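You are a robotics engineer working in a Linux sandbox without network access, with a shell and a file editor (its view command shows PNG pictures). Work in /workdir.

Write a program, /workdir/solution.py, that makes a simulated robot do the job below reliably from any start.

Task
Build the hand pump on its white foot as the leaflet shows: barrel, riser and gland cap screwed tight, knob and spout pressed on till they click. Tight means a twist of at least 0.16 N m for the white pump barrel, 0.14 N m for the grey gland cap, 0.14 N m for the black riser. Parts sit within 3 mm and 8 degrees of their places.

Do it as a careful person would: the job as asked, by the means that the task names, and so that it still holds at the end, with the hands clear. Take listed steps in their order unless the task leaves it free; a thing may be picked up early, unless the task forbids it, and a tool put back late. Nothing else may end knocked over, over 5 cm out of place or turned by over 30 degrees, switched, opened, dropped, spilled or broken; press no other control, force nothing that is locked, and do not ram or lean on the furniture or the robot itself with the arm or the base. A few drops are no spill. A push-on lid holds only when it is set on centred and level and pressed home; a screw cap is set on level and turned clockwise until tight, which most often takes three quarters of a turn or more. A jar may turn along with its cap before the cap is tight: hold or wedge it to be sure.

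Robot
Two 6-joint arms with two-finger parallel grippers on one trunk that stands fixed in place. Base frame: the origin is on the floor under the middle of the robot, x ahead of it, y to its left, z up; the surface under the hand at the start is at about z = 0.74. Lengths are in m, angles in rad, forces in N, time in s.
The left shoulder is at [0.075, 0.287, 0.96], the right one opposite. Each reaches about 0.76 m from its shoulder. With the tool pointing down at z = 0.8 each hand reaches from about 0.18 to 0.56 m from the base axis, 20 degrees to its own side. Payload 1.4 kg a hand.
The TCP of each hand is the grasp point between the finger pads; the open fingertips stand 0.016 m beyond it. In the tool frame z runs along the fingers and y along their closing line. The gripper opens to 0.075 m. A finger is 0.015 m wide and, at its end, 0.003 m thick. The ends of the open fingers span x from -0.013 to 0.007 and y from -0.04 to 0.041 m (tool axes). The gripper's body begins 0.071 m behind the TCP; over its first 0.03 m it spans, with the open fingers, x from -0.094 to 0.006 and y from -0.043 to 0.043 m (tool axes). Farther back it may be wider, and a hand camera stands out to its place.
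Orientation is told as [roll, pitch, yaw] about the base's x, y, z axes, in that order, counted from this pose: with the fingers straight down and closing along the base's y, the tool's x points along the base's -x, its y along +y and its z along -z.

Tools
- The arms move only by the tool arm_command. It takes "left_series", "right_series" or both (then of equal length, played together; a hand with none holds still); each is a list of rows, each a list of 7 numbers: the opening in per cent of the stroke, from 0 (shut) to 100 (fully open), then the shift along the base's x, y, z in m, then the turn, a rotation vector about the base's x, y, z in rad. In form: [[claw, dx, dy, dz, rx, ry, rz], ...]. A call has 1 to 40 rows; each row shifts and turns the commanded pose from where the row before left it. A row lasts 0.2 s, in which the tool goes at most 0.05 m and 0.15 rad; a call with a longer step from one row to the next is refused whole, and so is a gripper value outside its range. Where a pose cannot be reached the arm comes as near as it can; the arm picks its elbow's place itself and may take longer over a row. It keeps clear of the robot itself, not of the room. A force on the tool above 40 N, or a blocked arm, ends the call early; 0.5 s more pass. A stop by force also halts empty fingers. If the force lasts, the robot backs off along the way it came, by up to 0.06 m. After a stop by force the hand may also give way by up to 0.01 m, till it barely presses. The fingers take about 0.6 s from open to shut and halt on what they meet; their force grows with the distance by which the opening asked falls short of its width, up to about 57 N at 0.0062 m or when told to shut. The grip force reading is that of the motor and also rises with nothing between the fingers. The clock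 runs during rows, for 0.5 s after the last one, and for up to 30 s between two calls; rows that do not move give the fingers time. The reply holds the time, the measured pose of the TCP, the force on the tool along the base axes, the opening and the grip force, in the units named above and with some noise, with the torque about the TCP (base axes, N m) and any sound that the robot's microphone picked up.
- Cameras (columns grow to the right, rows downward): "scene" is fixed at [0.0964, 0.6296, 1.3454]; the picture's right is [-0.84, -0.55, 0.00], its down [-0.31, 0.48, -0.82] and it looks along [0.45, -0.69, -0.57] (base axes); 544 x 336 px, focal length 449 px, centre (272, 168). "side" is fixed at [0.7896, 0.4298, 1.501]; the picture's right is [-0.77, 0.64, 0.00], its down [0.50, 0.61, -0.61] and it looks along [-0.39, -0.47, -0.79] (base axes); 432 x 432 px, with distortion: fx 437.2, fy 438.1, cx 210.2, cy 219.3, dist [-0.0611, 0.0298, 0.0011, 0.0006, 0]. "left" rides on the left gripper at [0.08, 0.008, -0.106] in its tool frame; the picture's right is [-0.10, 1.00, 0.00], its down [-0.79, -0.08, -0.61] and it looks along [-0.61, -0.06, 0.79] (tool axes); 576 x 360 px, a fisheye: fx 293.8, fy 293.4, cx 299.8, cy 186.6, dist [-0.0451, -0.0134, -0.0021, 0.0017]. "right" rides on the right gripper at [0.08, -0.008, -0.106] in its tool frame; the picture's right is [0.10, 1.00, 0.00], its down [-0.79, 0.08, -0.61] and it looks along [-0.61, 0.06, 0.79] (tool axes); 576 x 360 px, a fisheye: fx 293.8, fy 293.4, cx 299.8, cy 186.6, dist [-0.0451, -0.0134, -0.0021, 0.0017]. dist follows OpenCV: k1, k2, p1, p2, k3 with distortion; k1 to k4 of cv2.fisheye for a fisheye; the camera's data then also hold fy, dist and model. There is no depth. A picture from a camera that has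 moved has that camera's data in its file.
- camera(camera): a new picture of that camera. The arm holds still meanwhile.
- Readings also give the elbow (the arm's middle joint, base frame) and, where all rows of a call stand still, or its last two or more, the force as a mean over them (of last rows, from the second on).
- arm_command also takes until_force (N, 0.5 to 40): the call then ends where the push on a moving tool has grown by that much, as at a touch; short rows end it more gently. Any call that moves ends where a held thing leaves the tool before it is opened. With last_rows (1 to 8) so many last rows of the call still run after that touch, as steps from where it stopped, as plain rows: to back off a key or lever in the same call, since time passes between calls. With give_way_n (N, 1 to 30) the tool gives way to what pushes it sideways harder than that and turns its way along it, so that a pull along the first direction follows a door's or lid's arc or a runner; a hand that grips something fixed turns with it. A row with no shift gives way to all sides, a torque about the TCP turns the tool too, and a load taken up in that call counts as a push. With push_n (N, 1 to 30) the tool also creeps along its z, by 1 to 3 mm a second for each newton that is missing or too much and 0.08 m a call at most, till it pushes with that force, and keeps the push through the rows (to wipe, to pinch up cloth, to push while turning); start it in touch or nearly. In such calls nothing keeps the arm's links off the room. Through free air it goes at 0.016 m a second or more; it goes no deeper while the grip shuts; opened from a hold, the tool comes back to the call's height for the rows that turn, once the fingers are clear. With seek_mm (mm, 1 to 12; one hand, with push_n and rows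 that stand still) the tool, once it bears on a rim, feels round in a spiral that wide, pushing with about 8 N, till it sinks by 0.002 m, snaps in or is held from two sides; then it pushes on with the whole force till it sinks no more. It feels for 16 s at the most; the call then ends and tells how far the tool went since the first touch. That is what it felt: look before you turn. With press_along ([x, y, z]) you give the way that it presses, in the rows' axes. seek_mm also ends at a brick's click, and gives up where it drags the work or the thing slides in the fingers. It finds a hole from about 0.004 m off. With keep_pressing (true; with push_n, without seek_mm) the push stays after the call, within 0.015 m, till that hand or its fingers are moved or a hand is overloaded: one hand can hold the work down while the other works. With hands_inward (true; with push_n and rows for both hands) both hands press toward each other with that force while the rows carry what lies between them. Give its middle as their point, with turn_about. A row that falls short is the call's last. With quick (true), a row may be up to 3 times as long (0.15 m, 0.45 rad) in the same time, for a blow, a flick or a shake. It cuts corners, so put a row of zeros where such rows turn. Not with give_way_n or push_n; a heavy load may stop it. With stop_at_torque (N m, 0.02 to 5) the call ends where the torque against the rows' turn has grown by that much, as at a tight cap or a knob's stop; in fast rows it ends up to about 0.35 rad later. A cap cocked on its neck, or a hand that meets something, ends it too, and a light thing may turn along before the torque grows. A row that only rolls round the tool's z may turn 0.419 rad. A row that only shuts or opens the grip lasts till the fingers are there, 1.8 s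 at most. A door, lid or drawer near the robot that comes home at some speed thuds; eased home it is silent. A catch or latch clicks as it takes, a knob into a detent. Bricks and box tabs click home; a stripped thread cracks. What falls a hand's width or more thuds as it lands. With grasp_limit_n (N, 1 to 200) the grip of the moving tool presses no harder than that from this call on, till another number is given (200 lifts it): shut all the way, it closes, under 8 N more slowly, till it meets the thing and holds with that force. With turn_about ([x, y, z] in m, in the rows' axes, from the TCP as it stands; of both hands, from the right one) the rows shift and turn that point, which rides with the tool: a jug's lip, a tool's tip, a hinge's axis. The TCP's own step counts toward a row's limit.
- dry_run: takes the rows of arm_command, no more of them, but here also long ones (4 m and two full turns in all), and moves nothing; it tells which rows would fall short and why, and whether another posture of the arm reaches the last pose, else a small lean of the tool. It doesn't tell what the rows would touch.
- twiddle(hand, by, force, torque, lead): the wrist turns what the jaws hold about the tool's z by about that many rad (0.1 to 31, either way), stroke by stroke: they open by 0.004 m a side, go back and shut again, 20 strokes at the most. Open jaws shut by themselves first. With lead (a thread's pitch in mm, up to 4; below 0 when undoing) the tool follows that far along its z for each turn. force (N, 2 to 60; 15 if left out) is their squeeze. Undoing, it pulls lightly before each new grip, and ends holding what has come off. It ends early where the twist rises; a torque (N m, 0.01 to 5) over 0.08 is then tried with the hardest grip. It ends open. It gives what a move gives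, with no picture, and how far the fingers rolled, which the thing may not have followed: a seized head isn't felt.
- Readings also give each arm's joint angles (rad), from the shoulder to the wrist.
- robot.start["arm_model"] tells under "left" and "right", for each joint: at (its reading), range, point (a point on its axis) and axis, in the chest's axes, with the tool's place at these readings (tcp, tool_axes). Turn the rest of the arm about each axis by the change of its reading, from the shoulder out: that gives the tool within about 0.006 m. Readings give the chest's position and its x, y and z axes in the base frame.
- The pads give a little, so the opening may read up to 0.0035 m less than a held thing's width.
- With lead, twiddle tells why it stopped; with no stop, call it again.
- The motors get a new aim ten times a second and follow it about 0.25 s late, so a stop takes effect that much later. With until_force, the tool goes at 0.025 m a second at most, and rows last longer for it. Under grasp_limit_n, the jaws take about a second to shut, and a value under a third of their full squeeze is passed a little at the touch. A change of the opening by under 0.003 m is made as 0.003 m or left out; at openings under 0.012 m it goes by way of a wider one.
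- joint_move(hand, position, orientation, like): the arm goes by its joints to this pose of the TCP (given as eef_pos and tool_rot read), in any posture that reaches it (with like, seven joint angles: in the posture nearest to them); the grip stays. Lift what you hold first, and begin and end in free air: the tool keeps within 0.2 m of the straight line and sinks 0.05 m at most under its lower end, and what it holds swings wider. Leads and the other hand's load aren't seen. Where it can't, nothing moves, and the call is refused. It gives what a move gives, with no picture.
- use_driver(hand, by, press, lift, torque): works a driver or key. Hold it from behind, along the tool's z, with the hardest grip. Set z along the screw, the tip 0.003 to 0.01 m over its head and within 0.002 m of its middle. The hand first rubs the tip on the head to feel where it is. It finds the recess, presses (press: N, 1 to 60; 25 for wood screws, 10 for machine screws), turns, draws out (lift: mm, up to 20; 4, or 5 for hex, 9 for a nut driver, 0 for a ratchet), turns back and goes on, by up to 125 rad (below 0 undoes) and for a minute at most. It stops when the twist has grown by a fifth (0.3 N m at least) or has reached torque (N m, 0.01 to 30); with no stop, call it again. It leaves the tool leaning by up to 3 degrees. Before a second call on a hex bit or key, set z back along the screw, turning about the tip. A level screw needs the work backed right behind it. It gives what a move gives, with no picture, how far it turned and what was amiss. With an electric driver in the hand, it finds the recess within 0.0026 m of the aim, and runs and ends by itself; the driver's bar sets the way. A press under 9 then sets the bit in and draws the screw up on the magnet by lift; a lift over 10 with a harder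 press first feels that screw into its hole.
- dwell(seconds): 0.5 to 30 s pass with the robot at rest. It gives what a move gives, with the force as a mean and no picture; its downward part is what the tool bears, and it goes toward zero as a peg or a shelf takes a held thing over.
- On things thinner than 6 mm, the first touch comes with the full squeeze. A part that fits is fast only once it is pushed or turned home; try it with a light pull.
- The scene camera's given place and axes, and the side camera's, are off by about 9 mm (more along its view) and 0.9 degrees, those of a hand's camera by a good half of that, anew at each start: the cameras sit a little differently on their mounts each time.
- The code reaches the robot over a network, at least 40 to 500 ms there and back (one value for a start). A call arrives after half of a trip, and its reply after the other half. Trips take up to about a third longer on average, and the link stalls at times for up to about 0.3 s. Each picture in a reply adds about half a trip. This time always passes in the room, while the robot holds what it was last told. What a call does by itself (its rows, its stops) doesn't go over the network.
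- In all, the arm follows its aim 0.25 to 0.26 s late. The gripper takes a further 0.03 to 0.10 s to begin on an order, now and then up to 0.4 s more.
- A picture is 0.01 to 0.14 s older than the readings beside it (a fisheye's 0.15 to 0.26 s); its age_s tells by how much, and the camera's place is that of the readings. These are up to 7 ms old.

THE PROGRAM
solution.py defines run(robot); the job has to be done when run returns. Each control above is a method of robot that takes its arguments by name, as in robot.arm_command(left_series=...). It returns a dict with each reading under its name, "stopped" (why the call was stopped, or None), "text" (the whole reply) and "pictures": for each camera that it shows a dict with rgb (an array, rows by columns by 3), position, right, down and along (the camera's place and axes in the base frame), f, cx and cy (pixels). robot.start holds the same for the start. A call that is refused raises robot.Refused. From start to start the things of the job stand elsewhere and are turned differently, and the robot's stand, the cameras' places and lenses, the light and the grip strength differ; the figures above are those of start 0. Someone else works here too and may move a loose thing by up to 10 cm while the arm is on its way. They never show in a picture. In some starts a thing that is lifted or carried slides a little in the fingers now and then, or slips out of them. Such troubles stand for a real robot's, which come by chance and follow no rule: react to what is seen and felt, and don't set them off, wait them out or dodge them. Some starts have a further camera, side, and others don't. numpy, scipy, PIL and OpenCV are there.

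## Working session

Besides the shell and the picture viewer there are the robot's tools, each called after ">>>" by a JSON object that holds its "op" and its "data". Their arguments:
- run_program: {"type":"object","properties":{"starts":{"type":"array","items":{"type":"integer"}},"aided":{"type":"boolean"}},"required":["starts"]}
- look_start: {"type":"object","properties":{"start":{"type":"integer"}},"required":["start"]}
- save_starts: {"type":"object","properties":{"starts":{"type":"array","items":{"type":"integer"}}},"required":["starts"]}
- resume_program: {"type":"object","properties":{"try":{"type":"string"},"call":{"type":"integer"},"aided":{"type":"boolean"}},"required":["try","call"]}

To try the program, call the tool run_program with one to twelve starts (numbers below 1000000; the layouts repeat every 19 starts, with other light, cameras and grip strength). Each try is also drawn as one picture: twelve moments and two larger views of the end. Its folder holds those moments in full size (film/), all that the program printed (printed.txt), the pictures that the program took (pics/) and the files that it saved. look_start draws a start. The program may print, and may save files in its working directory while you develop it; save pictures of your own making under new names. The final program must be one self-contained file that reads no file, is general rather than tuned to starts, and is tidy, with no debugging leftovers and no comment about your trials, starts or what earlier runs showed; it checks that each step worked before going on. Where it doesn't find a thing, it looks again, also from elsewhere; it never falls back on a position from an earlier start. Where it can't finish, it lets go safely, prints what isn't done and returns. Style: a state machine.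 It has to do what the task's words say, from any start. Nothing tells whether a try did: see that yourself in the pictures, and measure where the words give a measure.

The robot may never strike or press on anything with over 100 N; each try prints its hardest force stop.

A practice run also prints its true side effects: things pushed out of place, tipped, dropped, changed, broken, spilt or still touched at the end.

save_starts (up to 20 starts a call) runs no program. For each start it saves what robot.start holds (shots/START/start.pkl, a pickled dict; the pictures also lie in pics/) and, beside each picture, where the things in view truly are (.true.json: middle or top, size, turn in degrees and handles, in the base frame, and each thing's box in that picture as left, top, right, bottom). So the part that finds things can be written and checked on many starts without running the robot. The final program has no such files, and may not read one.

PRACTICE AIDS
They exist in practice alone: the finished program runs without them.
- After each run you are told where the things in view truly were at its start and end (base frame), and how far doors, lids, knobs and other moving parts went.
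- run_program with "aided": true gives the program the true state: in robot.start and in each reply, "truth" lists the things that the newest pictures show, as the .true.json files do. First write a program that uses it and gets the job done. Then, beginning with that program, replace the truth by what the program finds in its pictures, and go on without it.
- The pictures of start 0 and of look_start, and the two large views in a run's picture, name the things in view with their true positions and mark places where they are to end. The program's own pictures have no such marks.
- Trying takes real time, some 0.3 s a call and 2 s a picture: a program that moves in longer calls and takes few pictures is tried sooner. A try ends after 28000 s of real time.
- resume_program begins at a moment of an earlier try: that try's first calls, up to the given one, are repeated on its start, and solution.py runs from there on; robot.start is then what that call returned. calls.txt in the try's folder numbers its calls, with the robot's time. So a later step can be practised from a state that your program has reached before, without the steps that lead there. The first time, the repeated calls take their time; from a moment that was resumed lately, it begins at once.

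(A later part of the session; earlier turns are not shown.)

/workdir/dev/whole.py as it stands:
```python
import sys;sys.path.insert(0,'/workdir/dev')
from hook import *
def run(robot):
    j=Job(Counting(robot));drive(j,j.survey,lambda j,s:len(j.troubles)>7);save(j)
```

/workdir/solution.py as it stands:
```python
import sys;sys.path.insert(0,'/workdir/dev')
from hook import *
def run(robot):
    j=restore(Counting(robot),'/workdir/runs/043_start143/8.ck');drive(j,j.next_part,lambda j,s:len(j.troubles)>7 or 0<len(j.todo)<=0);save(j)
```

```bash
cd /workdir && cat src/55_colours.py src/60_finding.py; cat build.py dev/hook.py
```

```text
# ---------------------------------------------------------------------------- colours and free space

class Palette:
    """Sorts one camera's pixels into colour classes, judged against the white foot and the table."""

    def __init__(self):
        self.whites, self.tables = [], []

    def learn(self, view, foot, blockers):
        colours = log_colours(view)
        plate = np.vstack([line((x, -25 * MM, 29 * MM), (x, 15 * MM, 29 * MM), 12) for x in (-0.012, 0, 0.012)])
        around = np.vstack([circle(80) * [0.08 + k, 0.125 + k, 0] for k in np.arange(0, 0.08, 0.01)])
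        for points, found in ((plate, self.whites), (around, self.tables)):
            placed = apply(foot, points)
            shown = view.shows(placed, blockers)
            if shown.mean() > 0.4:
                red, green, blue = colours[view.index(view.project(placed[shown]))].T
                tints = np.stack([red - green, blue - green], axis=1)[green < np.log(245)]
                if len(tints) > 10:
                    near = norm(tints[:, None] - tints[::3]) < 0.04
                    found.append(tints[near[:, near.sum(axis=0).argmax()]].mean(axis=0))

    def sort(self, view):
        """Gives the view a map for each class, from 0 to 1."""
        table = np.median(self.tables, axis=0)
        white = np.median(self.whites, axis=0) if self.whites else table + [0.13, -0.04]
        gap = max(white[0] - table[0], 0.08)
        red, green, blue = np.moveaxis(log_colours(view) - np.float32([white[0], 0, white[1]]), -1, 0)
        redder, bluer = red - green + white[0] - table[0], blue - green + white[1] - table[1]
        tinted = (redder < 0.42 * gap) & (redder > -0.16) & (abs(bluer) < 0.11) & view.usable
        weights = tinted / (ndimage.uniform_filter(tinted.astype(np.float32), 5) + 1e-6) < 1.05
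        typical = np.median(green[tinted & weights]) if (tinted & weights).sum() > 500 else np.median(green)
        light = green - typical
        bare = tinted & (light > -0.85) & (light < 0.6)
        bare = cv2.morphologyEx(cv2.medianBlur(bare.astype(np.uint8), 3), cv2.MORPH_OPEN, np.ones((4, 4), np.uint8))
        plain = (1 - bare) * ramp(np.hypot(red - green, blue - green), 0.26, 0.16)
        lit = ramp(np.maximum(np.maximum(red, green), blue) - typical, -1.1, -0.7)
        classes = dict(table=bare, green=lit * ramp(green - np.maximum(red + 0.2, blue), 0.1, 0.22),
                       red=lit * ramp(red - np.maximum(green, blue), 0.4, 0.6),
                       blue=lit * ramp(blue - np.maximum(red, green - 0.35), 0.45, 0.6),
                       yellow=lit * ramp(np.minimum(red + 0.2, green) - blue, 0.7, 1.0) * ramp(red - green, 0.3, 0.2),
                       white=plain * (0.6 * ramp(light, -0.7, -0.35) + 0.4 * ramp(light, 0.0, 0.3)),
                       black=ramp(light, -0.45, -0.8) * (1 - bare),
                       grey=plain * ramp(light, -1.0, -0.6) * ramp(light, 0.75, 0.5),
                       metal=plain * ramp(light, -1.3, -0.7))
        view.classes = {name: (255 * share * view.usable).astype(np.uint8) for name, share in classes.items()}


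class Ground:
    """The heights of all that stands about and is no known body, in a grid laid out by the foot.
    Space is free where a camera has seen the bare table through it, except low over the next work
    place to the right, where grey things may pass for table."""
    CELL, LAYER, TOP, NEIGHBOUR = 3 * MM, 6 * MM, 0.24, 0.37
    CORNER, SIZE = np.array([-0.39, -0.57, 0.0]), (240, 350)
    LEVELS = np.array([0, 6, 12, 18, 24, 30, 42, 54, 72, 96, 120, 150, 192]) * MM

    def __init__(self, foot):
        self.corner = foot @ frame(place=self.CORNER)
        self.cells = apply(self.corner, np.moveaxis(np.indices((*self.SIZE, 1))[..., 0], 0, -1) * self.CELL)
        self.free = np.full(self.SIZE, self.TOP)
        self.heights = self.inside = self.field = None

    def index(self, points):
        spots = np.rint(apply(inverse(self.corner), points)[..., :2] / self.CELL).astype(int)
        return np.clip(spots[..., 0], 0, self.SIZE[0] - 1), np.clip(spots[..., 1], 0, self.SIZE[1] - 1)

    def carve(self, view):
        bare = (cv2.erode(view.classes["table"], np.ones((3, 3), np.uint8)) > 0) & ~view.silhouette(view.blockers, 4)
        for level in self.LEVELS:
            left = (self.free > level) & (norm(self.cells - view.eye) < 0.48)
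            spots = view.index(view.project(self.cells[left] + UP * level))
            self.free[left] = np.where(bare[spots], level, self.free[left])

    def margins(self):
        """By how many cells each one lies behind the table's front edge, and short of its left end."""
        table = ndimage.binary_opening(self.free == 0, np.ones((5, 5)))
        rows, cols = np.indices(self.SIZE)
        return (rows - np.percentile(table.argmax(axis=0)[table.any(axis=0)], 25),
                cols[:, ::-1] - np.percentile(table[:, ::-1].argmax(axis=1)[table.any(axis=1)], 25))

    def air(self):
        """The cells on these two edges and in the open air next to them."""
        behind, within = self.margins()
        return (behind < 6) | ((within < 4) & (within > -16))

    def bulky(self, bodies):
        """The cells of things much bigger than any part, such as the leaflet, other than these bodies."""
        solid = self.free > 0
        for body in bodies:
            solid &= body.distance(self.cells + UP * 10 * MM) > 15 * MM
        labels = ndimage.label(ndimage.binary_opening(solid, np.ones((5, 5))))[0]
        return (labels > 0) & (np.bincount(labels.ravel())[labels] * self.CELL ** 2 > 0.02)

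    def update(self, views, bodies):
        """Works out the heights of what these bodies don't explain in the views, and the distance
        to them from each point above the table."""
        suspect, covered = np.zeros(self.SIZE, bool), np.zeros(self.SIZE, bool)
        for view in views:
            spots = view.index(view.project(self.cells))
            seen = (view.usable & ~view.silhouette(view.blockers, 4))[spots] & (norm(self.cells - view.eye) < 0.48)
            known = view.silhouette(bodies, 4)[spots]
            covered |= seen & known
            suspect |= seen & ~known & (view.classes["table"][spots] == 0)
        inside, air = np.minimum(*self.margins()) > 7, self.air()
        solid = ndimage.binary_opening((self.free > 0) & (suspect | ~covered) & ~air, np.ones((5, 5)))
        self.heights = np.where(solid, ndimage.median_filter(self.free, 3) + MM, 0)
        apart = np.min([norm(self.cells - body.middle) - body.shape.bound for body in bodies], axis=0)
        beyond = -self.CORNER[1] - np.arange(self.SIZE[1]) * self.CELL - self.NEIGHBOUR
        self.heights = np.maximum(self.heights, 40 * MM * ((beyond > 0) & (apart > 15 * MM) & ~air))
        self.inside = inside & ~solid & (beyond < -35 * MM)
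        empty = np.arange(0, self.TOP + 2 * self.LAYER, self.LAYER) >= self.heights[..., None]
        self.field = ndimage.distance_transform_edt(empty, (self.CELL, self.CELL, self.LAYER)).astype(np.float32)

    def distance(self, points):
        layer = np.clip((points[..., 2] - TABLE_Z) / self.LAYER + 0.5, 0, self.field.shape[2] - 1).astype(int)
        return self.field[(*self.index(points), layer)] + np.maximum(points[..., 2] - TABLE_Z - self.TOP, 0)
# ---------------------------------------------------------------------------- finding the parts

@dataclass
class Sighting:
    """Where a part is, how firmly that is known, and how well the pictures bore it out."""
    pose: np.ndarray
    information: np.ndarray
    merit: float = 0.0
    count: int = 0


def resting(shift, turn):
    """The information about a thing that rests on the table, but may be shifted and turned on it."""
    return spread([shift, shift, 0.3 * MM], [0.4 * DEG, 0.4 * DEG, turn])


def colour_share(part, view, pose, blockers):
    """How much of the part's face has its colours in this view."""
    points, normals = apply(pose, part.skin), part.skin_normals @ pose[:3, :3].T
    points = points[np.sum(normals * unit(view.eye - points), axis=1) > 0.4]
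    points = points[::len(points) // 60 + 1]
    spots = view.index(view.project(points[view.shows(points, blockers)]))
    return np.max([view.classes[name][spots] for name in part.colours], axis=0).mean() / 255 if len(spots[0]) else 0.0


def measure(part, views, pose, information, blockers, reaches=(4, 3, 2, 2)):
    """Fits a part in each view by itself, since each camera is a little off, and merges the fits."""
    lever = frame(place=part.shape.middle)
    total, pull, merits, counts = information.copy(), np.zeros(6), [0.0], [0]
    for view in views:
        doubt = view.doubt_at(apply(pose, part.shape.middle))
        prior = np.linalg.inv(np.linalg.inv(information) + doubt)
        fit = fit_pose(part.shape, [view], pose, prior, reaches, blockers)
        if fit.count >= 12:
            merits.append(fit.support * min(1.0, 0.15 + 1.2 * colour_share(part, view, fit.pose, blockers)))
            counts.append(fit.count)
            if fit.support > 0.4:
                softened = np.linalg.inv(2 * np.eye(6) + fit.information @ doubt)
                total += softened @ fit.information
                pull += softened @ (fit.information + prior) @ difference(fit.pose @ lever, pose @ lever)
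    pose = nudged(pose @ lever, np.linalg.solve(total, pull)) @ inverse(lever)
    return Sighting(pose, total, np.dot(merits, counts) / max(sum(counts), 1), sum(counts))


def best_views(views, pose, part, blockers, most):
    """The views that show the most of a part at this pose."""
    points = apply(pose, part.skin[::len(part.skin) // 20])
    middle = points.mean(axis=0)
    worth = np.array([view.shows(points, blockers).mean() ** 2 / norm(middle - view.eye) for view in views])
    return [views[i] for i in np.argsort(-worth)[:most] if worth[i] > max(0.35 * worth.max(), 0.3)]


def colour_matches(part, rest, views, hidden, cells, cluttered):
    """Places where a level cut through the resting part meets its colours, with their scores."""
    step = Ground.CELL
    reach = int((part.shape.bound + 20 * MM) / step)
    window = cells[:2 * reach + 1, :2 * reach + 1] - cells[reach, reach]

    def cut(yaw, z):
        inside = (Body(part.shape, frame(rot_z(yaw)) @ rest).distance(window + UP * z) < MM).astype(np.uint8)
        if part.round and inside.any():
            cv2.fillConvexPoly(inside, cv2.convexHull(np.argwhere(inside.T)), 1)
        return inside > 0

    heights = apply(rest, part.skin)[:, 2].min() + np.arange(5, 45, 2) * MM
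    height = np.average(heights, weights=np.array([cut(0, z).mean() for z in heights]) ** 10)
    share, seen = np.zeros(cells.shape[:2], np.float32), np.zeros(cells.shape[:2], np.float32)
    for view, mask in zip(views, hidden):
        points = cells * [1, 1, 0] + UP * height
        spots = view.index(view.project(points))
        weight = (view.usable & ~mask)[spots] * ramp(norm(points - view.eye), 0.6, 0.3)
        share += weight * view.classes[part.colours[0]][spots] / 255
        seen += weight
    share /= seen + 0.1
    on_end = part.round and abs(rest[2, 2]) > 0.99
    yaws = np.arange(0, 360, 360 if on_end else 12) * DEG
    scores = []
    for yaw in yaws:
        inside = cut(yaw, height)
        away = ndimage.distance_transform_edt(~inside) * step
        near, around = (away > 4 * MM) & (away < 11 * MM), (away > 10 * MM) & (away < 20 * MM)
        scores.append(cv2.filter2D(share, -1, inside / inside.sum() - 0.8 * near / near.sum())
                      - 0.6 * cv2.filter2D(cluttered.astype(np.float32), -1, around / around.sum()))
    best, turns = np.max(scores, axis=0), yaws[np.argmax(scores, axis=0)]
    peaks = np.argwhere((best == ndimage.maximum_filter(best, 9)) & (best > 0.1))
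    return sorted(((best[i, j], frame(rot_z(turns[i, j]), cells[i, j] * [1, 1, 0]) @ rest) for i, j in peaks),
                  key=lambda match: -match[0])[:4]


def align(part, views, pose, bodies):
    """Slides and turns a resting part till its outline matches best, and measures it there."""
    good = best_views(views, pose, part, bodies, 5)
    if not good or min(body.distance(apply(pose, part.skin[::5])).min() for body in bodies) < -10 * MM:
        return Sighting(pose, None)
    middle = apply(pose, part.shape.middle)
    yaws = (0,) if part.round and abs(pose[2, 2]) > 0.99 else np.arange(-16, 17, 4) * DEG
    shifts = np.mgrid[-9:10:1.5, -9:10:1.5, 0:1].reshape(3, -1).T * MM
    others = np.vstack([shifted(turned_about(pose, middle, rot_z(yaw)), shifts) for yaw in yaws])
    pose = others[outline_scores(part.shape, good, pose, others, bodies).argmax()]
    return measure(part, good, pose, resting(2 * MM, 3 * DEG), bodies)


def best_first(sightings):
    return sorted(sightings, key=lambda sighting: -sighting.merit)


def search_part(part, views, ground, bodies, near=None, level=0.0):
    """Sightings of a part that rests on the table, or at a level above it on the foot, which is the
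    first of the bodies. The search goes everywhere, or near a point."""
    window = np.s_[:, :]
    if near is not None:
        window = tuple(slice(max(spot - 55, 0), spot + 56) for spot in ground.index(near))
    cells = ground.cells[window]
    if level:
        cluttered = bodies[0].distance(cells + UP * level) > 25 * MM
        borne = bodies[0].distance(ground.cells + UP * level) < 15 * MM
    else:
        cluttered = ((ground.free > 0) & ~ground.air())[window]
        for body in bodies:
            cluttered &= body.distance(cells + UP * 10 * MM) > 5 * MM
        borne = ground.margins()[0] > -8
    hidden = [view.silhouette((bodies[1:] if level else bodies) + view.blockers, 2) for view in views]
    matches = [(score, pose) for rest in part.rests
               for score, pose in colour_matches(part, shifted(rest, level * UP), views, hidden, cells, cluttered)
               if borne[ground.index(apply(pose, part.shape.middle))]]
    poses = [pose for score, pose in matches if score > 0.5 * max(score for score, _ in matches)]
    poses += [turned_about(pose, apply(pose, part.shape.middle), rot_z(np.pi)) for pose in poses
              if part.round and abs(pose[2, 2]) < 0.99]
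    return best_first(align(part, views, pose, bodies) for pose in poses)


def search_leaning(part, views, level, bodies, pivot, lowest, highest):
    """Sightings of a part that leans away from a level pose about a pivot, at heights in a range."""
    shifts = np.mgrid[-6:7:2, -6:7:2, lowest / MM:highest / MM:2].reshape(3, -1).T * MM
    guesses = []
    for lean, count in ((8, 6), (16, 12), (25, 16)):
        for axis in circle(count):
            pose = turned_about(level, apply(level, pivot), rot(lean * DEG * axis))
            others = shifted(pose, shifts)
            scores = outline_scores(part.shape, views, others[len(others) // 2], others, bodies)
            guesses.append((scores.max(), others[scores.argmax()]))
    return [measure(part, views, pose, spread(2 * MM, 6 * DEG), bodies, (5, 3, 2, 2))
            for _, pose in sorted(guesses, key=lambda guess: -guess[0])[:4]]
# build.py [final]: joins src/*.py into lib.py (and into solution.py with 'final')
import glob,sys
t='\n\n'.join(open(f).read().strip('\n')+'\n' for f in sorted(glob.glob('/workdir/src/*.py')))
open('/workdir/lib.py','w').write(t)
if 'final' in sys.argv: open('/workdir/solution.py','w').write(t)
# logging hooks for practice runs
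from util import *
import lib,builtins,traceback,functools
LOG=open("log.txt","w");T0=time.process_time();REC=[];NC=[0]
def log(*a): builtins.print('[%d]'%NC[0],*[np.array2string(x,precision=2,suppress_small=True,max_line_width=200) if isinstance(x,np.ndarray) else ('%.3g'%x if isinstance(x,float) else x) for x in a],file=LOG,flush=True)
def mm(d): return np.r_[d[:3]*1e3,d[3:]/DEG].round(1)
def after(cls,name):
    def deco(f):
        old=getattr(cls,name)
        @functools.wraps(old)
        def new(self,*a,**k):
            r=old(self,*a,**k);f(self,r,*a,**k);return r
        setattr(cls,name,new)
    return deco
class Counting:
    def __init__(s,r): s.r=r;s.start=r.start;s.Refused=r.Refused
    def __getattr__(s,n):
        f=getattr(s.r,n)
        def g(*a,**k):
            NC[0]+=1;r=f(*a,**k)
            if r.get('stopped') or 'out of reach' in r['text']: log('  STOP',r.get('stopped') or [l[:260] for l in r['text'].split('\n') if 'reach' in l])
            for l in r['text'].split('\n'):
                if any(w in l for w in ('sound','click','thud','crack','heard')): log('  SOUND',l[:160])
            return r
        return g
@after(Bench,'look')
def _(s,v,arm):
    REC.append(pack(v,arm,n=NC[0],ok=v.sighted,doubt=v.doubt,hold=s.hold and (s.hold.part.name,s.hold.pose),things={**{p.name:x.pose for p,x in s.loose.items()},**{p.name:x for p,x in s.built.items()}}))
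@after(Bench,'survey')
def _(s,r):
    log('foot',s.foot[:2,3],*['%s %.2f'%(p.name.split()[-1],x.merit) for p,x in s.loose.items()])
@after(Bench,'hunt')
def _(s,r,p,*a): log('  hunt',p.name,r and '%.2f'%s.loose[p].merit,r and apply(s.loose[p].pose,p.shape.middle)*1e3)
@after(Job,'note')
def _(s,r,t): log('NOTE',t)
@after(Arm,'straight')
def _(s,r,tool,*a,**k):
    if r>2.5*MM and k.get('free',True): log('  straight',mm(difference(s.tool,tool))[:3])
@after(Arm,'settle')
def _(s,r,tool,onward,point=(0,0,0),**k): log('  settle',((apply(s.tool,np.array(point))-apply(tool,np.array(point)))*1e3).round(1),where(s))
def where(s):
    h=CUR[0].bench.hold
    if not h: return ''
    p=inverse(CUR[0].bench.foot)@s.tool@h.pose;return '%s %s'%(((p[:3,3]-h.part.seat*[1,1,0])*1e3).round(1),(p[:2,2]/DEG).round(1))
@after(Arm,'push')
def _(s,r,tools,point,force,**k):
    if len(tools)!=4: log('  push',force,where(s),np.array(s.reply[s.hand+'_force']))
@after(Job,'feel_hold')
def _(s,r):
    if sys._getframe(2).f_code.co_name in('set_in','passes'): log('  in',where(s.bench.hold.arm))
@after(Bench,'lowest_hold')
def _(s,r,*a): log('  lowest',r*1e3)
@after(Bench,'sight_opening')
def _(s,r,v,h):
    if h: log('  opening',r[:2]*1e3)
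@after(Bench,'sight_built')
def _(s,r,part,views):
    p=inverse(s.foot)@r.pose;log('  built %.2f %d'%(r.merit,r.count),((p[:3,3]-part.seat*[1,1,0])*1e3).round(1),(p[:2,2]/DEG).round(1),'yaw %.0f'%(np.arctan2(p[1,0],p[0,0])/DEG))
@after(Job,'reach_seated')
def _(s,r,*a): log('  stroke',r[0].arm.hand,'tilt %.0f arc %.0f w %.0f op %.0f z %.0f'%(np.arccos(-r[0].tool[2,2])/DEG,r[1][-1]/DEG,r[0].width*1e3,r[0].opening*1e3,(r[0].tool[2,3]-TABLE_Z)*1e3))
_st=Job.stroke
def st(s,*a):
    o=[]
    try:
        for t in _st(s,*a): o.append(t);yield t
    finally: log('   tw',' '.join('%d'%(t*100) for t in o))
Job.stroke=st
@after(Arm,'grip')
def _(s,r,f):
    if sys._getframe(3).f_code.co_name!='screw': log('  grip',f,s.width*1e3,s.reply[s.hand+'_finger_force'])
_sh=Bench.sight_hold
def sh(s,v):
    p=s.hold.pose;r=_sh(s,v);m=frame(place=s.hold.part.shape.middle);log('  hold',float(r),mm(difference(s.hold.pose@m,p@m)),'foot',[x.sighted for x in v]);REC[-len(v)]['hold']=(s.hold.part.name,s.hold.pose);return r
Bench.sight_hold=sh
def legs(j):
    o='';g=j.grasps
    for l in j.legs or []:
        T=g.tools[l.kind,0];tau=np.arctan2(T[0,2],-T[2,2])/DEG if g.part.round else np.arccos(-T[2,2])/DEG
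        o+=' |%s t%d z%d ->%s'%(l.hand[0],round(tau),(T@[0,0,.016,1])[2]*1e3,'seat' if l.goal.seat else '%d(%.2f,%.2f)'%(np.arccos(np.clip(l.goal.pose[2,2],-1,1))/DEG,*l.goal.pose[:2,3]))
    return o
def drive(j,state,stop=lambda j,s:False):
    try:
        while state and not stop(j,state):
            if state.__name__=='next_part' and j.todo and CK: checkpoint(j,'%d%s'%(9-len(j.todo),'' if j.todo[0] is not BARREL else chr(102-len(j.after_barrel))))
            if state.__name__ not in('next_part','locate','plan','pick','carry'): log(state.__name__.upper(),j.part and j.part.name.split()[-1],legs(j) if state.__name__ in('approach','set_in','set_down') else '')
            try: state=state()
            except (Trouble,j.robot.Refused) as t: log('TROUBLE',t);j.troubles.append(str(t));state=j.recover if len(j.troubles)<17 else None
    except Exception: log(traceback.format_exc());state=None
    return state
def save(j):
    pickle.dump((j.bench.foot,REC,{p.name:x for p,x in j.bench.built.items()}),open('log.pkl','wb'));log('cpu',time.process_time()-T0,'rss',__import__('resource').getrusage(0).ru_maxrss>>10)
def slim(v):
    w=copy(v);w.rgb=w.slope_x=w.slope_y=w.strokes=None;w.classes={'table':v.classes['table']};return w
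def checkpoint(j,name):
    r=j.robot;j.robot=None
    for a in j.bench.arms.values():a.robot=None
    G=j.grasps,j.start,j.legs,j.outlook
    if name[0].isdigit(): j.grasps=j.start=j.legs=j.outlook=None
    for v in j.bench.surveyed: v.strokes=None
    V=j.bench.surveyed;j.bench.surveyed=[slim(v) for v in V]
    pickle.dump((j,NC[0]),open(name+'.ck','wb'));j.robot=r;j.bench.surveyed=V;j.grasps,j.start,j.legs,j.outlook=G;log('CK',name)
    for a in j.bench.arms.values():a.robot=r
def restore(robot,f):
    import io
    j,NC[0]=pickle.load(open(f,'rb'));j.robot=robot;byname={p.name:p for p in PARTS};b=j.bench
    for a in b.arms.values():a.robot=robot
    j.todo=[byname[p.name] for p in j.todo];b.loose={byname[p.name]:x for p,x in b.loose.items()};b.built={byname[p.name]:x for p,x in b.built.items()}
    b.traces={byname[p.name]:x for p,x in b.traces.items()};j.after_barrel=[byname[p.name] for p in j.after_barrel];j.part=j.part and byname[j.part.name]
    j.progress=getattr(j,'progress',None);b.handled={byname[p.name] for p in getattr(b,'handled',())}
    if b.hold:b.hold.part=byname[b.hold.part.name]
    if j.grasps:j.grasps.part=byname[j.grasps.part.name]
    return j
LAGS=[];CK=True
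_ll=Lag.learn
def ll(s,q,ways,lead): LAGS.append((s.hand,NC[0],q,ways,lead,CUR and CUR[0].bench.hold and CUR[0].bench.hold.part.name));_ll(s,q,ways,lead)
Lag.learn=ll;CUR=[]
_dr=drive
def drive(j,*a,**k): CUR[:]=[j];return _dr(j,*a,**k)
_sv=save
def save(j): log('END todo',len(j.todo));_sv(j);pickle.dump(LAGS,open('lags.pkl','wb'))
```

```bash
cd /workdir && cat /tmp/mc_spout.txt; python build.py final && awk 'length>120' solution.py | wc -l && python -m pyflakes solution.py 2>&1 | head; cp solution.py final_v3.py; rm -rf src_v46; cp -r src src_v46; ps aux --sort=-%cpu | head -4 | cut -c1-150
```

```text
0
python3.13: No module named pyflakes
USER       PID %CPU %MEM    VSZ   RSS TTY      STAT START   TIME COMMAND
root         1  0.4  0.3  67528 14628 ?        S<Ll Dec25   4:26 /process_api --firecracker-init --addr 0.0.0.0:2024 --max-ws-buffer-size 32768 --bloc
```

>>> {"op": "run_program", "data": {"starts": [181,171,172,173,174,175]}}

```text
start 181: the program ran to its end; ended at 2071 s after 821 calls; force stops 0; side effects: none; picture: runs/046_start181/film.png
truly, at the start (base frame, m): green strainer middle [0.478, 0.181, 0.751], turned -125.0 degrees; red inlet valve middle [0.361, -0.202, 0.751], turned 127.0 degrees; yellow outlet valve middle [0.566, -0.277, 0.751], turned -45.0 degrees; pump plunger middle [0.631, -0.072, 0.782], turned 137.0 degrees; white pump barrel middle [0.652, 0.088, 0.764], turned -28.0 degrees; black riser middle [0.535, 0.004, 0.757], turned 93.0 degrees; grey gland cap middle [0.373, -0.046, 0.749], turned -130.0 degrees; blue pump knob middle [0.406, 0.045, 0.753], turned 102.0 degrees; swivel spout middle [0.578, -0.108, 0.748], turned -99.0 degrees; black dust cap middle [0.405, -0.515, 0.75], turned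 -90.0 degrees; round charger middle [0.485, -0.52, 0.757], turned -90.0 degrees; battery voltmeter middle [0.56, -0.52, 0.754], turned -90.0 degrees
truly, at the end (base frame, m): red inlet valve middle [0.49, -0.08, 0.79], turned -157.0 degrees; yellow outlet valve middle [0.489, -0.165, 0.782], turned 0.0 degrees; pump plunger middle [0.49, -0.08, 0.853], turned 138.0 degrees; white pump barrel middle [0.49, -0.08, 0.813], turned 53.0 degrees; black riser middle [0.49, -0.165, 0.796], turned -75.0 degrees; grey gland cap middle [0.49, -0.08, 0.852], turned -129.0 degrees; blue pump knob middle [0.49, -0.08, 0.896], turned 87.0 degrees; swivel spout middle [0.469, -0.165, 0.854], turned -89.0 degrees; black dust cap middle [0.405, -0.515, 0.75], turned -90.0 degrees; round charger middle [0.485, -0.52, 0.757], turned -90.0 degrees; red blade fuse middle [0.385, -0.597, 0.754], turned -90.0 degrees; battery voltmeter middle [0.56, -0.52, 0.754], turned -90.0 degrees; blue blade fuse middle [0.385, -0.645, 0.754], turned -90.0 degrees; orange blade fuse middle [0.385, -0.693, 0.754], turned -90.0 degrees

start 171: the program ran to its end; ended at 1966 s after 772 calls; force stops 0; side effects: none; picture: runs/046_start171/film.png
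truly, at the start (base frame, m): green strainer middle [0.4, 0.004, 0.751], turned -174.0 degrees; red inlet valve middle [0.641, -0.006, 0.751], turned 86.0 degrees; yellow outlet valve middle [0.353, -0.081, 0.751], turned 117.0 degrees; pump plunger middle [0.505, 0.302, 0.782], turned 104.0 degrees; white pump barrel middle [0.611, 0.179, 0.764], turned 178.0 degrees; black riser middle [0.603, 0.107, 0.757], turned 15.0 degrees; grey gland cap middle [0.37, 0.091, 0.749], turned 141.0 degrees; blue pump knob middle [0.383, 0.243, 0.753], turned 179.0 degrees; swivel spout middle [0.399, -0.29, 0.748], turned 17.0 degrees; black dust cap middle [0.405, -0.365, 0.75], turned -90.0 degrees; round charger middle [0.485, -0.37, 0.757], turned -90.0 degrees; red blade fuse middle [0.385, -0.447, 0.754], turned -90.0 degrees; battery voltmeter middle [0.56, -0.37, 0.754], turned -90.0 degrees; blue blade fuse middle [0.385, -0.495, 0.754], turned -90.0 degrees
truly, at the end (base frame, m): green strainer middle [0.49, 0.07, 0.781], turned -161.0 degrees; yellow outlet valve middle [0.49, -0.015, 0.782], turned 114.0 degrees; pump plunger middle [0.49, 0.069, 0.853], turned 73.0 degrees; white pump barrel middle [0.49, 0.07, 0.813], turned 65.0 degrees; black riser middle [0.49, -0.015, 0.796], turned -151.0 degrees; grey gland cap middle [0.49, 0.07, 0.852], turned 142.0 degrees; blue pump knob middle [0.49, 0.069, 0.896], turned 162.0 degrees; swivel spout middle [0.469, -0.015, 0.854], turned -89.0 degrees; black dust cap middle [0.405, -0.365, 0.75], turned -90.0 degrees; red blade fuse middle [0.385, -0.447, 0.754], turned -90.0 degrees; round charger middle [0.485, -0.37, 0.757], turned -90.0 degrees; blue blade fuse middle [0.385, -0.495, 0.754], turned -90.0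 degrees; orange blade fuse middle [0.385, -0.543, 0.754], turned -90.0 degrees; battery voltmeter middle [0.56, -0.37, 0.754], turned -90.0 degrees; switch panel fascia middle [0.52, -0.58, 0.782], turned -90.0 degrees

start 172: the program ran to its end; ended at 2294 s after 887 calls; force stops 0; side effects: none; picture: runs/046_start172/film.png
truly, at the start (base frame, m): green strainer middle [0.468, 0.392, 0.751], turned -128.0 degrees; red inlet valve middle [0.42, -0.138, 0.751], turned 165.0 degrees; yellow outlet valve middle [0.438, 0.038, 0.751], turned 149.0 degrees; pump plunger middle [0.573, 0.293, 0.782], turned -99.0 degrees; white pump barrel middle [0.731, 0.104, 0.764], turned -118.0 degrees; black riser middle [0.603, -0.034, 0.757], turned -84.0 degrees; grey gland cap middle [0.472, 0.313, 0.749], turned -79.0 degrees; blue pump knob middle [0.471, 0.174, 0.753], turned -28.0 degrees; swivel spout middle [0.485, 0.121, 0.748], turned 32.0 degrees; black dust cap middle [0.505, -0.265, 0.75], turned -90.0 degrees
truly, at the end (base frame, m): green strainer middle [0.59, 0.169, 0.781], turned 152.0 degrees; red inlet valve middle [0.589, 0.17, 0.79], turned 94.0 degrees; yellow outlet valve middle [0.591, 0.085, 0.782], turned 165.0 degrees; pump plunger middle [0.591, 0.169, 0.853], turned -115.0 degrees; white pump barrel middle [0.59, 0.17, 0.813], turned -179.0 degrees; black riser middle [0.59, 0.085, 0.796], turned -179.0 degrees; grey gland cap middle [0.59, 0.17, 0.852], turned -152.0 degrees; blue pump knob middle [0.591, 0.169, 0.896], turned -27.0 degrees; swivel spout middle [0.569, 0.086, 0.854], turned -92.0 degrees; red blade fuse middle [0.485, -0.347, 0.754], turned -90.0 degrees; blue blade fuse middle [0.485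, -0.395, 0.754], turned -90.0 degrees; orange blade fuse middle [0.485, -0.443, 0.754], turned -90.0 degrees; black dust cap middle [0.505, -0.265, 0.75], turned -90.0 degrees; round charger middle [0.585, -0.27, 0.757], turned -90.0 degrees; switch panel fascia middle [0.62, -0.48, 0.782], turned -90.0 degrees; battery voltmeter middle [0.66, -0.27, 0.754], turned -90.0 degrees

start 173: the program ran to its end; ended at 1754 s after 757 calls; force stops 0; side effects: none; picture: runs/046_start173/film.png
truly, at the start (base frame, m): green strainer middle [0.589, 0.021, 0.751], turned 178.0 degrees; red inlet valve middle [0.538, -0.233, 0.751], turned 53.0 degrees; yellow outlet valve middle [0.297, -0.117, 0.751], turned 31.0 degrees; pump plunger middle [0.687, -0.165, 0.782], turned 155.0 degrees; white pump barrel middle [0.384, -0.055, 0.764], turned -128.0 degrees; black riser middle [0.394, -0.253, 0.757], turned -149.0 degrees; grey gland cap middle [0.527, 0.049, 0.749], turned -46.0 degrees; blue pump knob middle [0.659, 0.086, 0.753], turned 115.0 degrees; swivel spout middle [0.427, -0.345, 0.748], turned 101.0 degrees; round charger middle [0.187, -0.428, 0.757], turned -135.0 degrees; black dust cap middle [0.134, -0.368, 0.75], turned -135.0 degrees; battery voltmeter middle [0.241, -0.481, 0.754], turned -135.0 degrees; leaflet middle [0.626, -0.448, 0.873], turned -129.0 degrees; blue blade fuse middle [0.028, -0.445, 0.754], turned -135.0 degrees
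truly, at the end (base frame, m): green strainer middle [0.502, -0.12, 0.781], turned 156.0 degrees; red inlet valve middle [0.502, -0.121, 0.79], turned 79.0 degrees; yellow outlet valve middle [0.441, -0.18, 0.782], turned 15.0 degrees; pump plunger middle [0.503, -0.121, 0.853], turned 173.0 degrees; white pump barrel middle [0.502, -0.12, 0.813], turned 120.0 degrees; black riser middle [0.442, -0.18, 0.796], turned -78.0 degrees; grey gland cap middle [0.502, -0.12, 0.852], turned -33.0 degrees; blue pump knob middle [0.503, -0.121, 0.896], turned 82.0 degrees; swivel spout middle [0.428, -0.164, 0.854], turned -138.0 degrees; battery voltmeter middle [0.241, -0.481, 0.754], turned -135.0 degrees; round charger middle [0.187, -0.428, 0.757], turned -135.0 degrees; leaflet middle [0.626, -0.448, 0.873], turned -129.0 degrees; black dust cap middle [0.134, -0.368, 0.75], turned -135.0 degrees; blue blade fuse middle [0.028, -0.445, 0.754], turned -135.0 degrees; leaflet middle [0.268, -0.763, 0.873], turned -135.0 degrees; switch panel fascia middle [0.064, -0.601, 0.782], turned -135.0 degrees

start 174: the program ran to its end; ended at 2334 s after 851 calls; force stops 0; side effects: none; picture: runs/046_start174/film.png
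truly, at the start (base frame, m): green strainer middle [0.376, -0.068, 0.751], turned 143.0 degrees; red inlet valve middle [0.589, -0.036, 0.751], turned -145.0 degrees; yellow outlet valve middle [0.343, 0.118, 0.751], turned -17.0 degrees; pump plunger middle [0.424, 0.274, 0.782], turned -138.0 degrees; white pump barrel middle [0.523, 0.273, 0.764], turned -102.0 degrees; black riser middle [0.641, 0.043, 0.757], turned 151.0 degrees; grey gland cap middle [0.442, 0.174, 0.749], turned 51.0 degrees; blue pump knob middle [0.452, 0.334, 0.753], turned 0.0 degrees; swivel spout middle [0.522, -0.178, 0.748], turned 179.0 degrees; cable cleat middle [0.12, 0.691, 1.209], turned -70.0 degrees; black dust cap middle [0.405, -0.365, 0.75], turned -90.0 degrees; round charger middle [0.485, -0.37, 0.757], turned -90.0 degrees; red blade fuse middle [0.385, -0.447, 0.754], turned -90.0 degrees
truly, at the end (base frame, m): green strainer middle [0.49, 0.07, 0.781], turned 175.0 degrees; red inlet valve middle [0.489, 0.07, 0.79], turned -131.0 degrees; yellow outlet valve middle [0.49, -0.015, 0.782], turned -48.0 degrees; pump plunger middle [0.49, 0.07, 0.853], turned -169.0 degrees; white pump barrel middle [0.49, 0.07, 0.813], turned 134.0 degrees; black riser middle [0.49, -0.015, 0.796], turned -151.0 degrees; grey gland cap middle [0.49, 0.07, 0.852], turned 13.0 degrees; blue pump knob middle [0.489, 0.07, 0.896], turned -32.0 degrees; swivel spout middle [0.469, -0.015, 0.854], turned -91.0 degrees; black dust cap middle [0.405, -0.365, 0.75], turned -90.0 degrees; red blade fuse middle [0.385, -0.447, 0.754], turned -90.0 degrees; blue blade fuse middle [0.385, -0.495, 0.754], turned -90.0 degrees; round charger middle [0.485, -0.37, 0.757], turned -90.0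 degrees; orange blade fuse middle [0.385, -0.543, 0.754], turned -90.0 degrees; battery voltmeter middle [0.56, -0.37, 0.754], turned -90.0 degrees; switch panel fascia middle [0.52, -0.58, 0.782], turned -90.0 degrees

start 175: the program ran to its end; ended at 2027 s after 811 calls; force stops 0; side effects: none; picture: runs/046_start175/film.png
truly, at the start (base frame, m): green strainer middle [0.442, -0.293, 0.751], turned -146.0 degrees; red inlet valve middle [0.443, 0.001, 0.751], turned -95.0 degrees; yellow outlet valve middle [0.498, 0.075, 0.751], turned -94.0 degrees; pump plunger middle [0.565, 0.147, 0.782], turned 143.0 degrees; white pump barrel middle [0.745, 0.23, 0.764], turned 174.0 degrees; black riser middle [0.433, -0.195, 0.757], turned 48.0 degrees; grey gland cap middle [0.452, -0.058, 0.749], turned 177.0 degrees; blue pump knob middle [0.498, 0.158, 0.753], turned 85.0 degrees; swivel spout middle [0.508, -0.305, 0.748], turned -54.0 degrees; cable cleat middle [0.22, 0.641, 1.209], turned -70.0 degrees; black dust cap middle [0.505, -0.415, 0.75], turned -90.0 degrees
truly, at the end (base frame, m): green strainer middle [0.589, 0.02, 0.781], turned -118.0 degrees; red inlet valve middle [0.589, 0.02, 0.79], turned -112.0 degrees; yellow outlet valve middle [0.59, -0.065, 0.782], turned -94.0 degrees; pump plunger middle [0.59, 0.02, 0.853], turned 129.0 degrees; white pump barrel middle [0.59, 0.02, 0.813], turned -116.0 degrees; black riser middle [0.59, -0.065, 0.796], turned -149.0 degrees; grey gland cap middle [0.59, 0.02, 0.852], turned -176.0 degrees; blue pump knob middle [0.59, 0.02, 0.896], turned 68.0 degrees; swivel spout middle [0.569, -0.066, 0.854], turned -88.0 degrees; black dust cap middle [0.505,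 -0.415, 0.75], turned -90.0 degrees; red blade fuse middle [0.485, -0.497, 0.754], turned -90.0 degrees; blue blade fuse middle [0.485, -0.545, 0.754], turned -90.0 degrees; cable cleat middle [0.22, 0.641, 1.209], turned -70.0 degrees; round charger middle [0.585, -0.42, 0.757], turned -90.0 degrees; orange blade fuse middle [0.485, -0.593, 0.754], turned -90.0 degrees; battery voltmeter middle [0.66, -0.42, 0.754], turned -90.0 degrees
```

```bash
cd /workdir && for d in runs/046_*; do echo $d; cat $d/printed.txt | cut -c1-300; done; cat /tmp/mc_spout.txt; ls runs/046_start181; head -5 runs/046_start181/calls.txt | cut -c1-300
```

```text
runs/046_start171
runs/046_start172
runs/046_start173
runs/046_start174
runs/046_start175
runs/046_start181
  none: gap 9 rest 0 at [105.  12.] axis [ 0.6 -0.8 -0.1] pick
spout none 1 of 40 legs [ 1 17 22] 1328s
calls.txt
film
film.png
pics
printed.txt
solution.py
1 3.2 s arm_command
2 5.8 s arm_command
3 8.3 s arm_command
4 8.4 s camera
5 8.6 s camera
```

View /workdir/runs/046_start173/film.png

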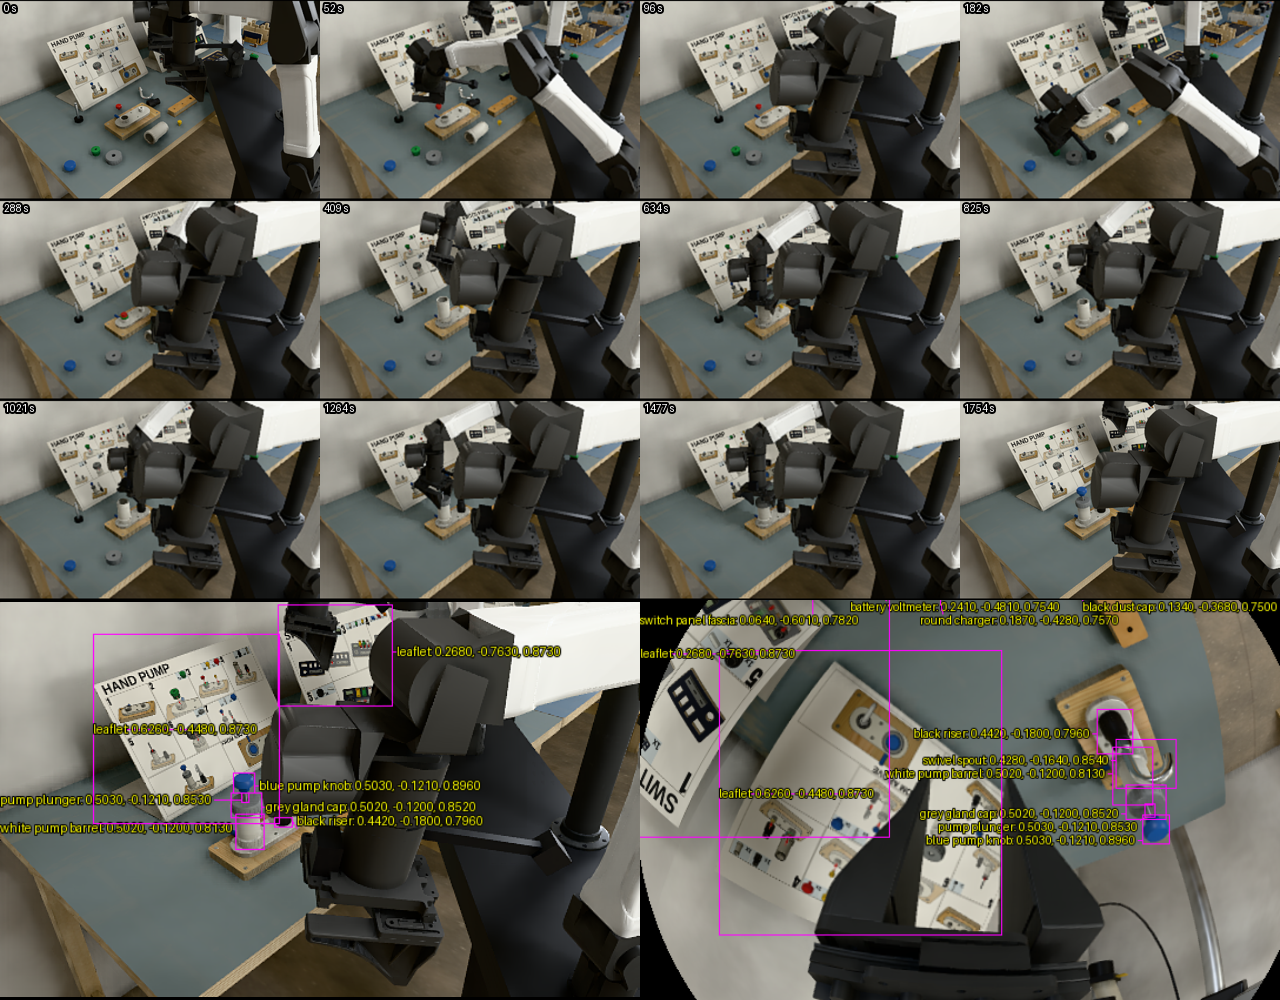

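```bash
cd /workdir && cp dev/whole.py solution.py && cd dev && (nohup sh -c 'for p in RISER BARREL KNOB CAP OUTLET_VALVE PLUNGER; do nice python -u mc.py 043_start162/8 $p 25 1; done' > /tmp/mc_rest.txt 2>&1 &) ; sleep 1; echo ok
```

```text
ok
```

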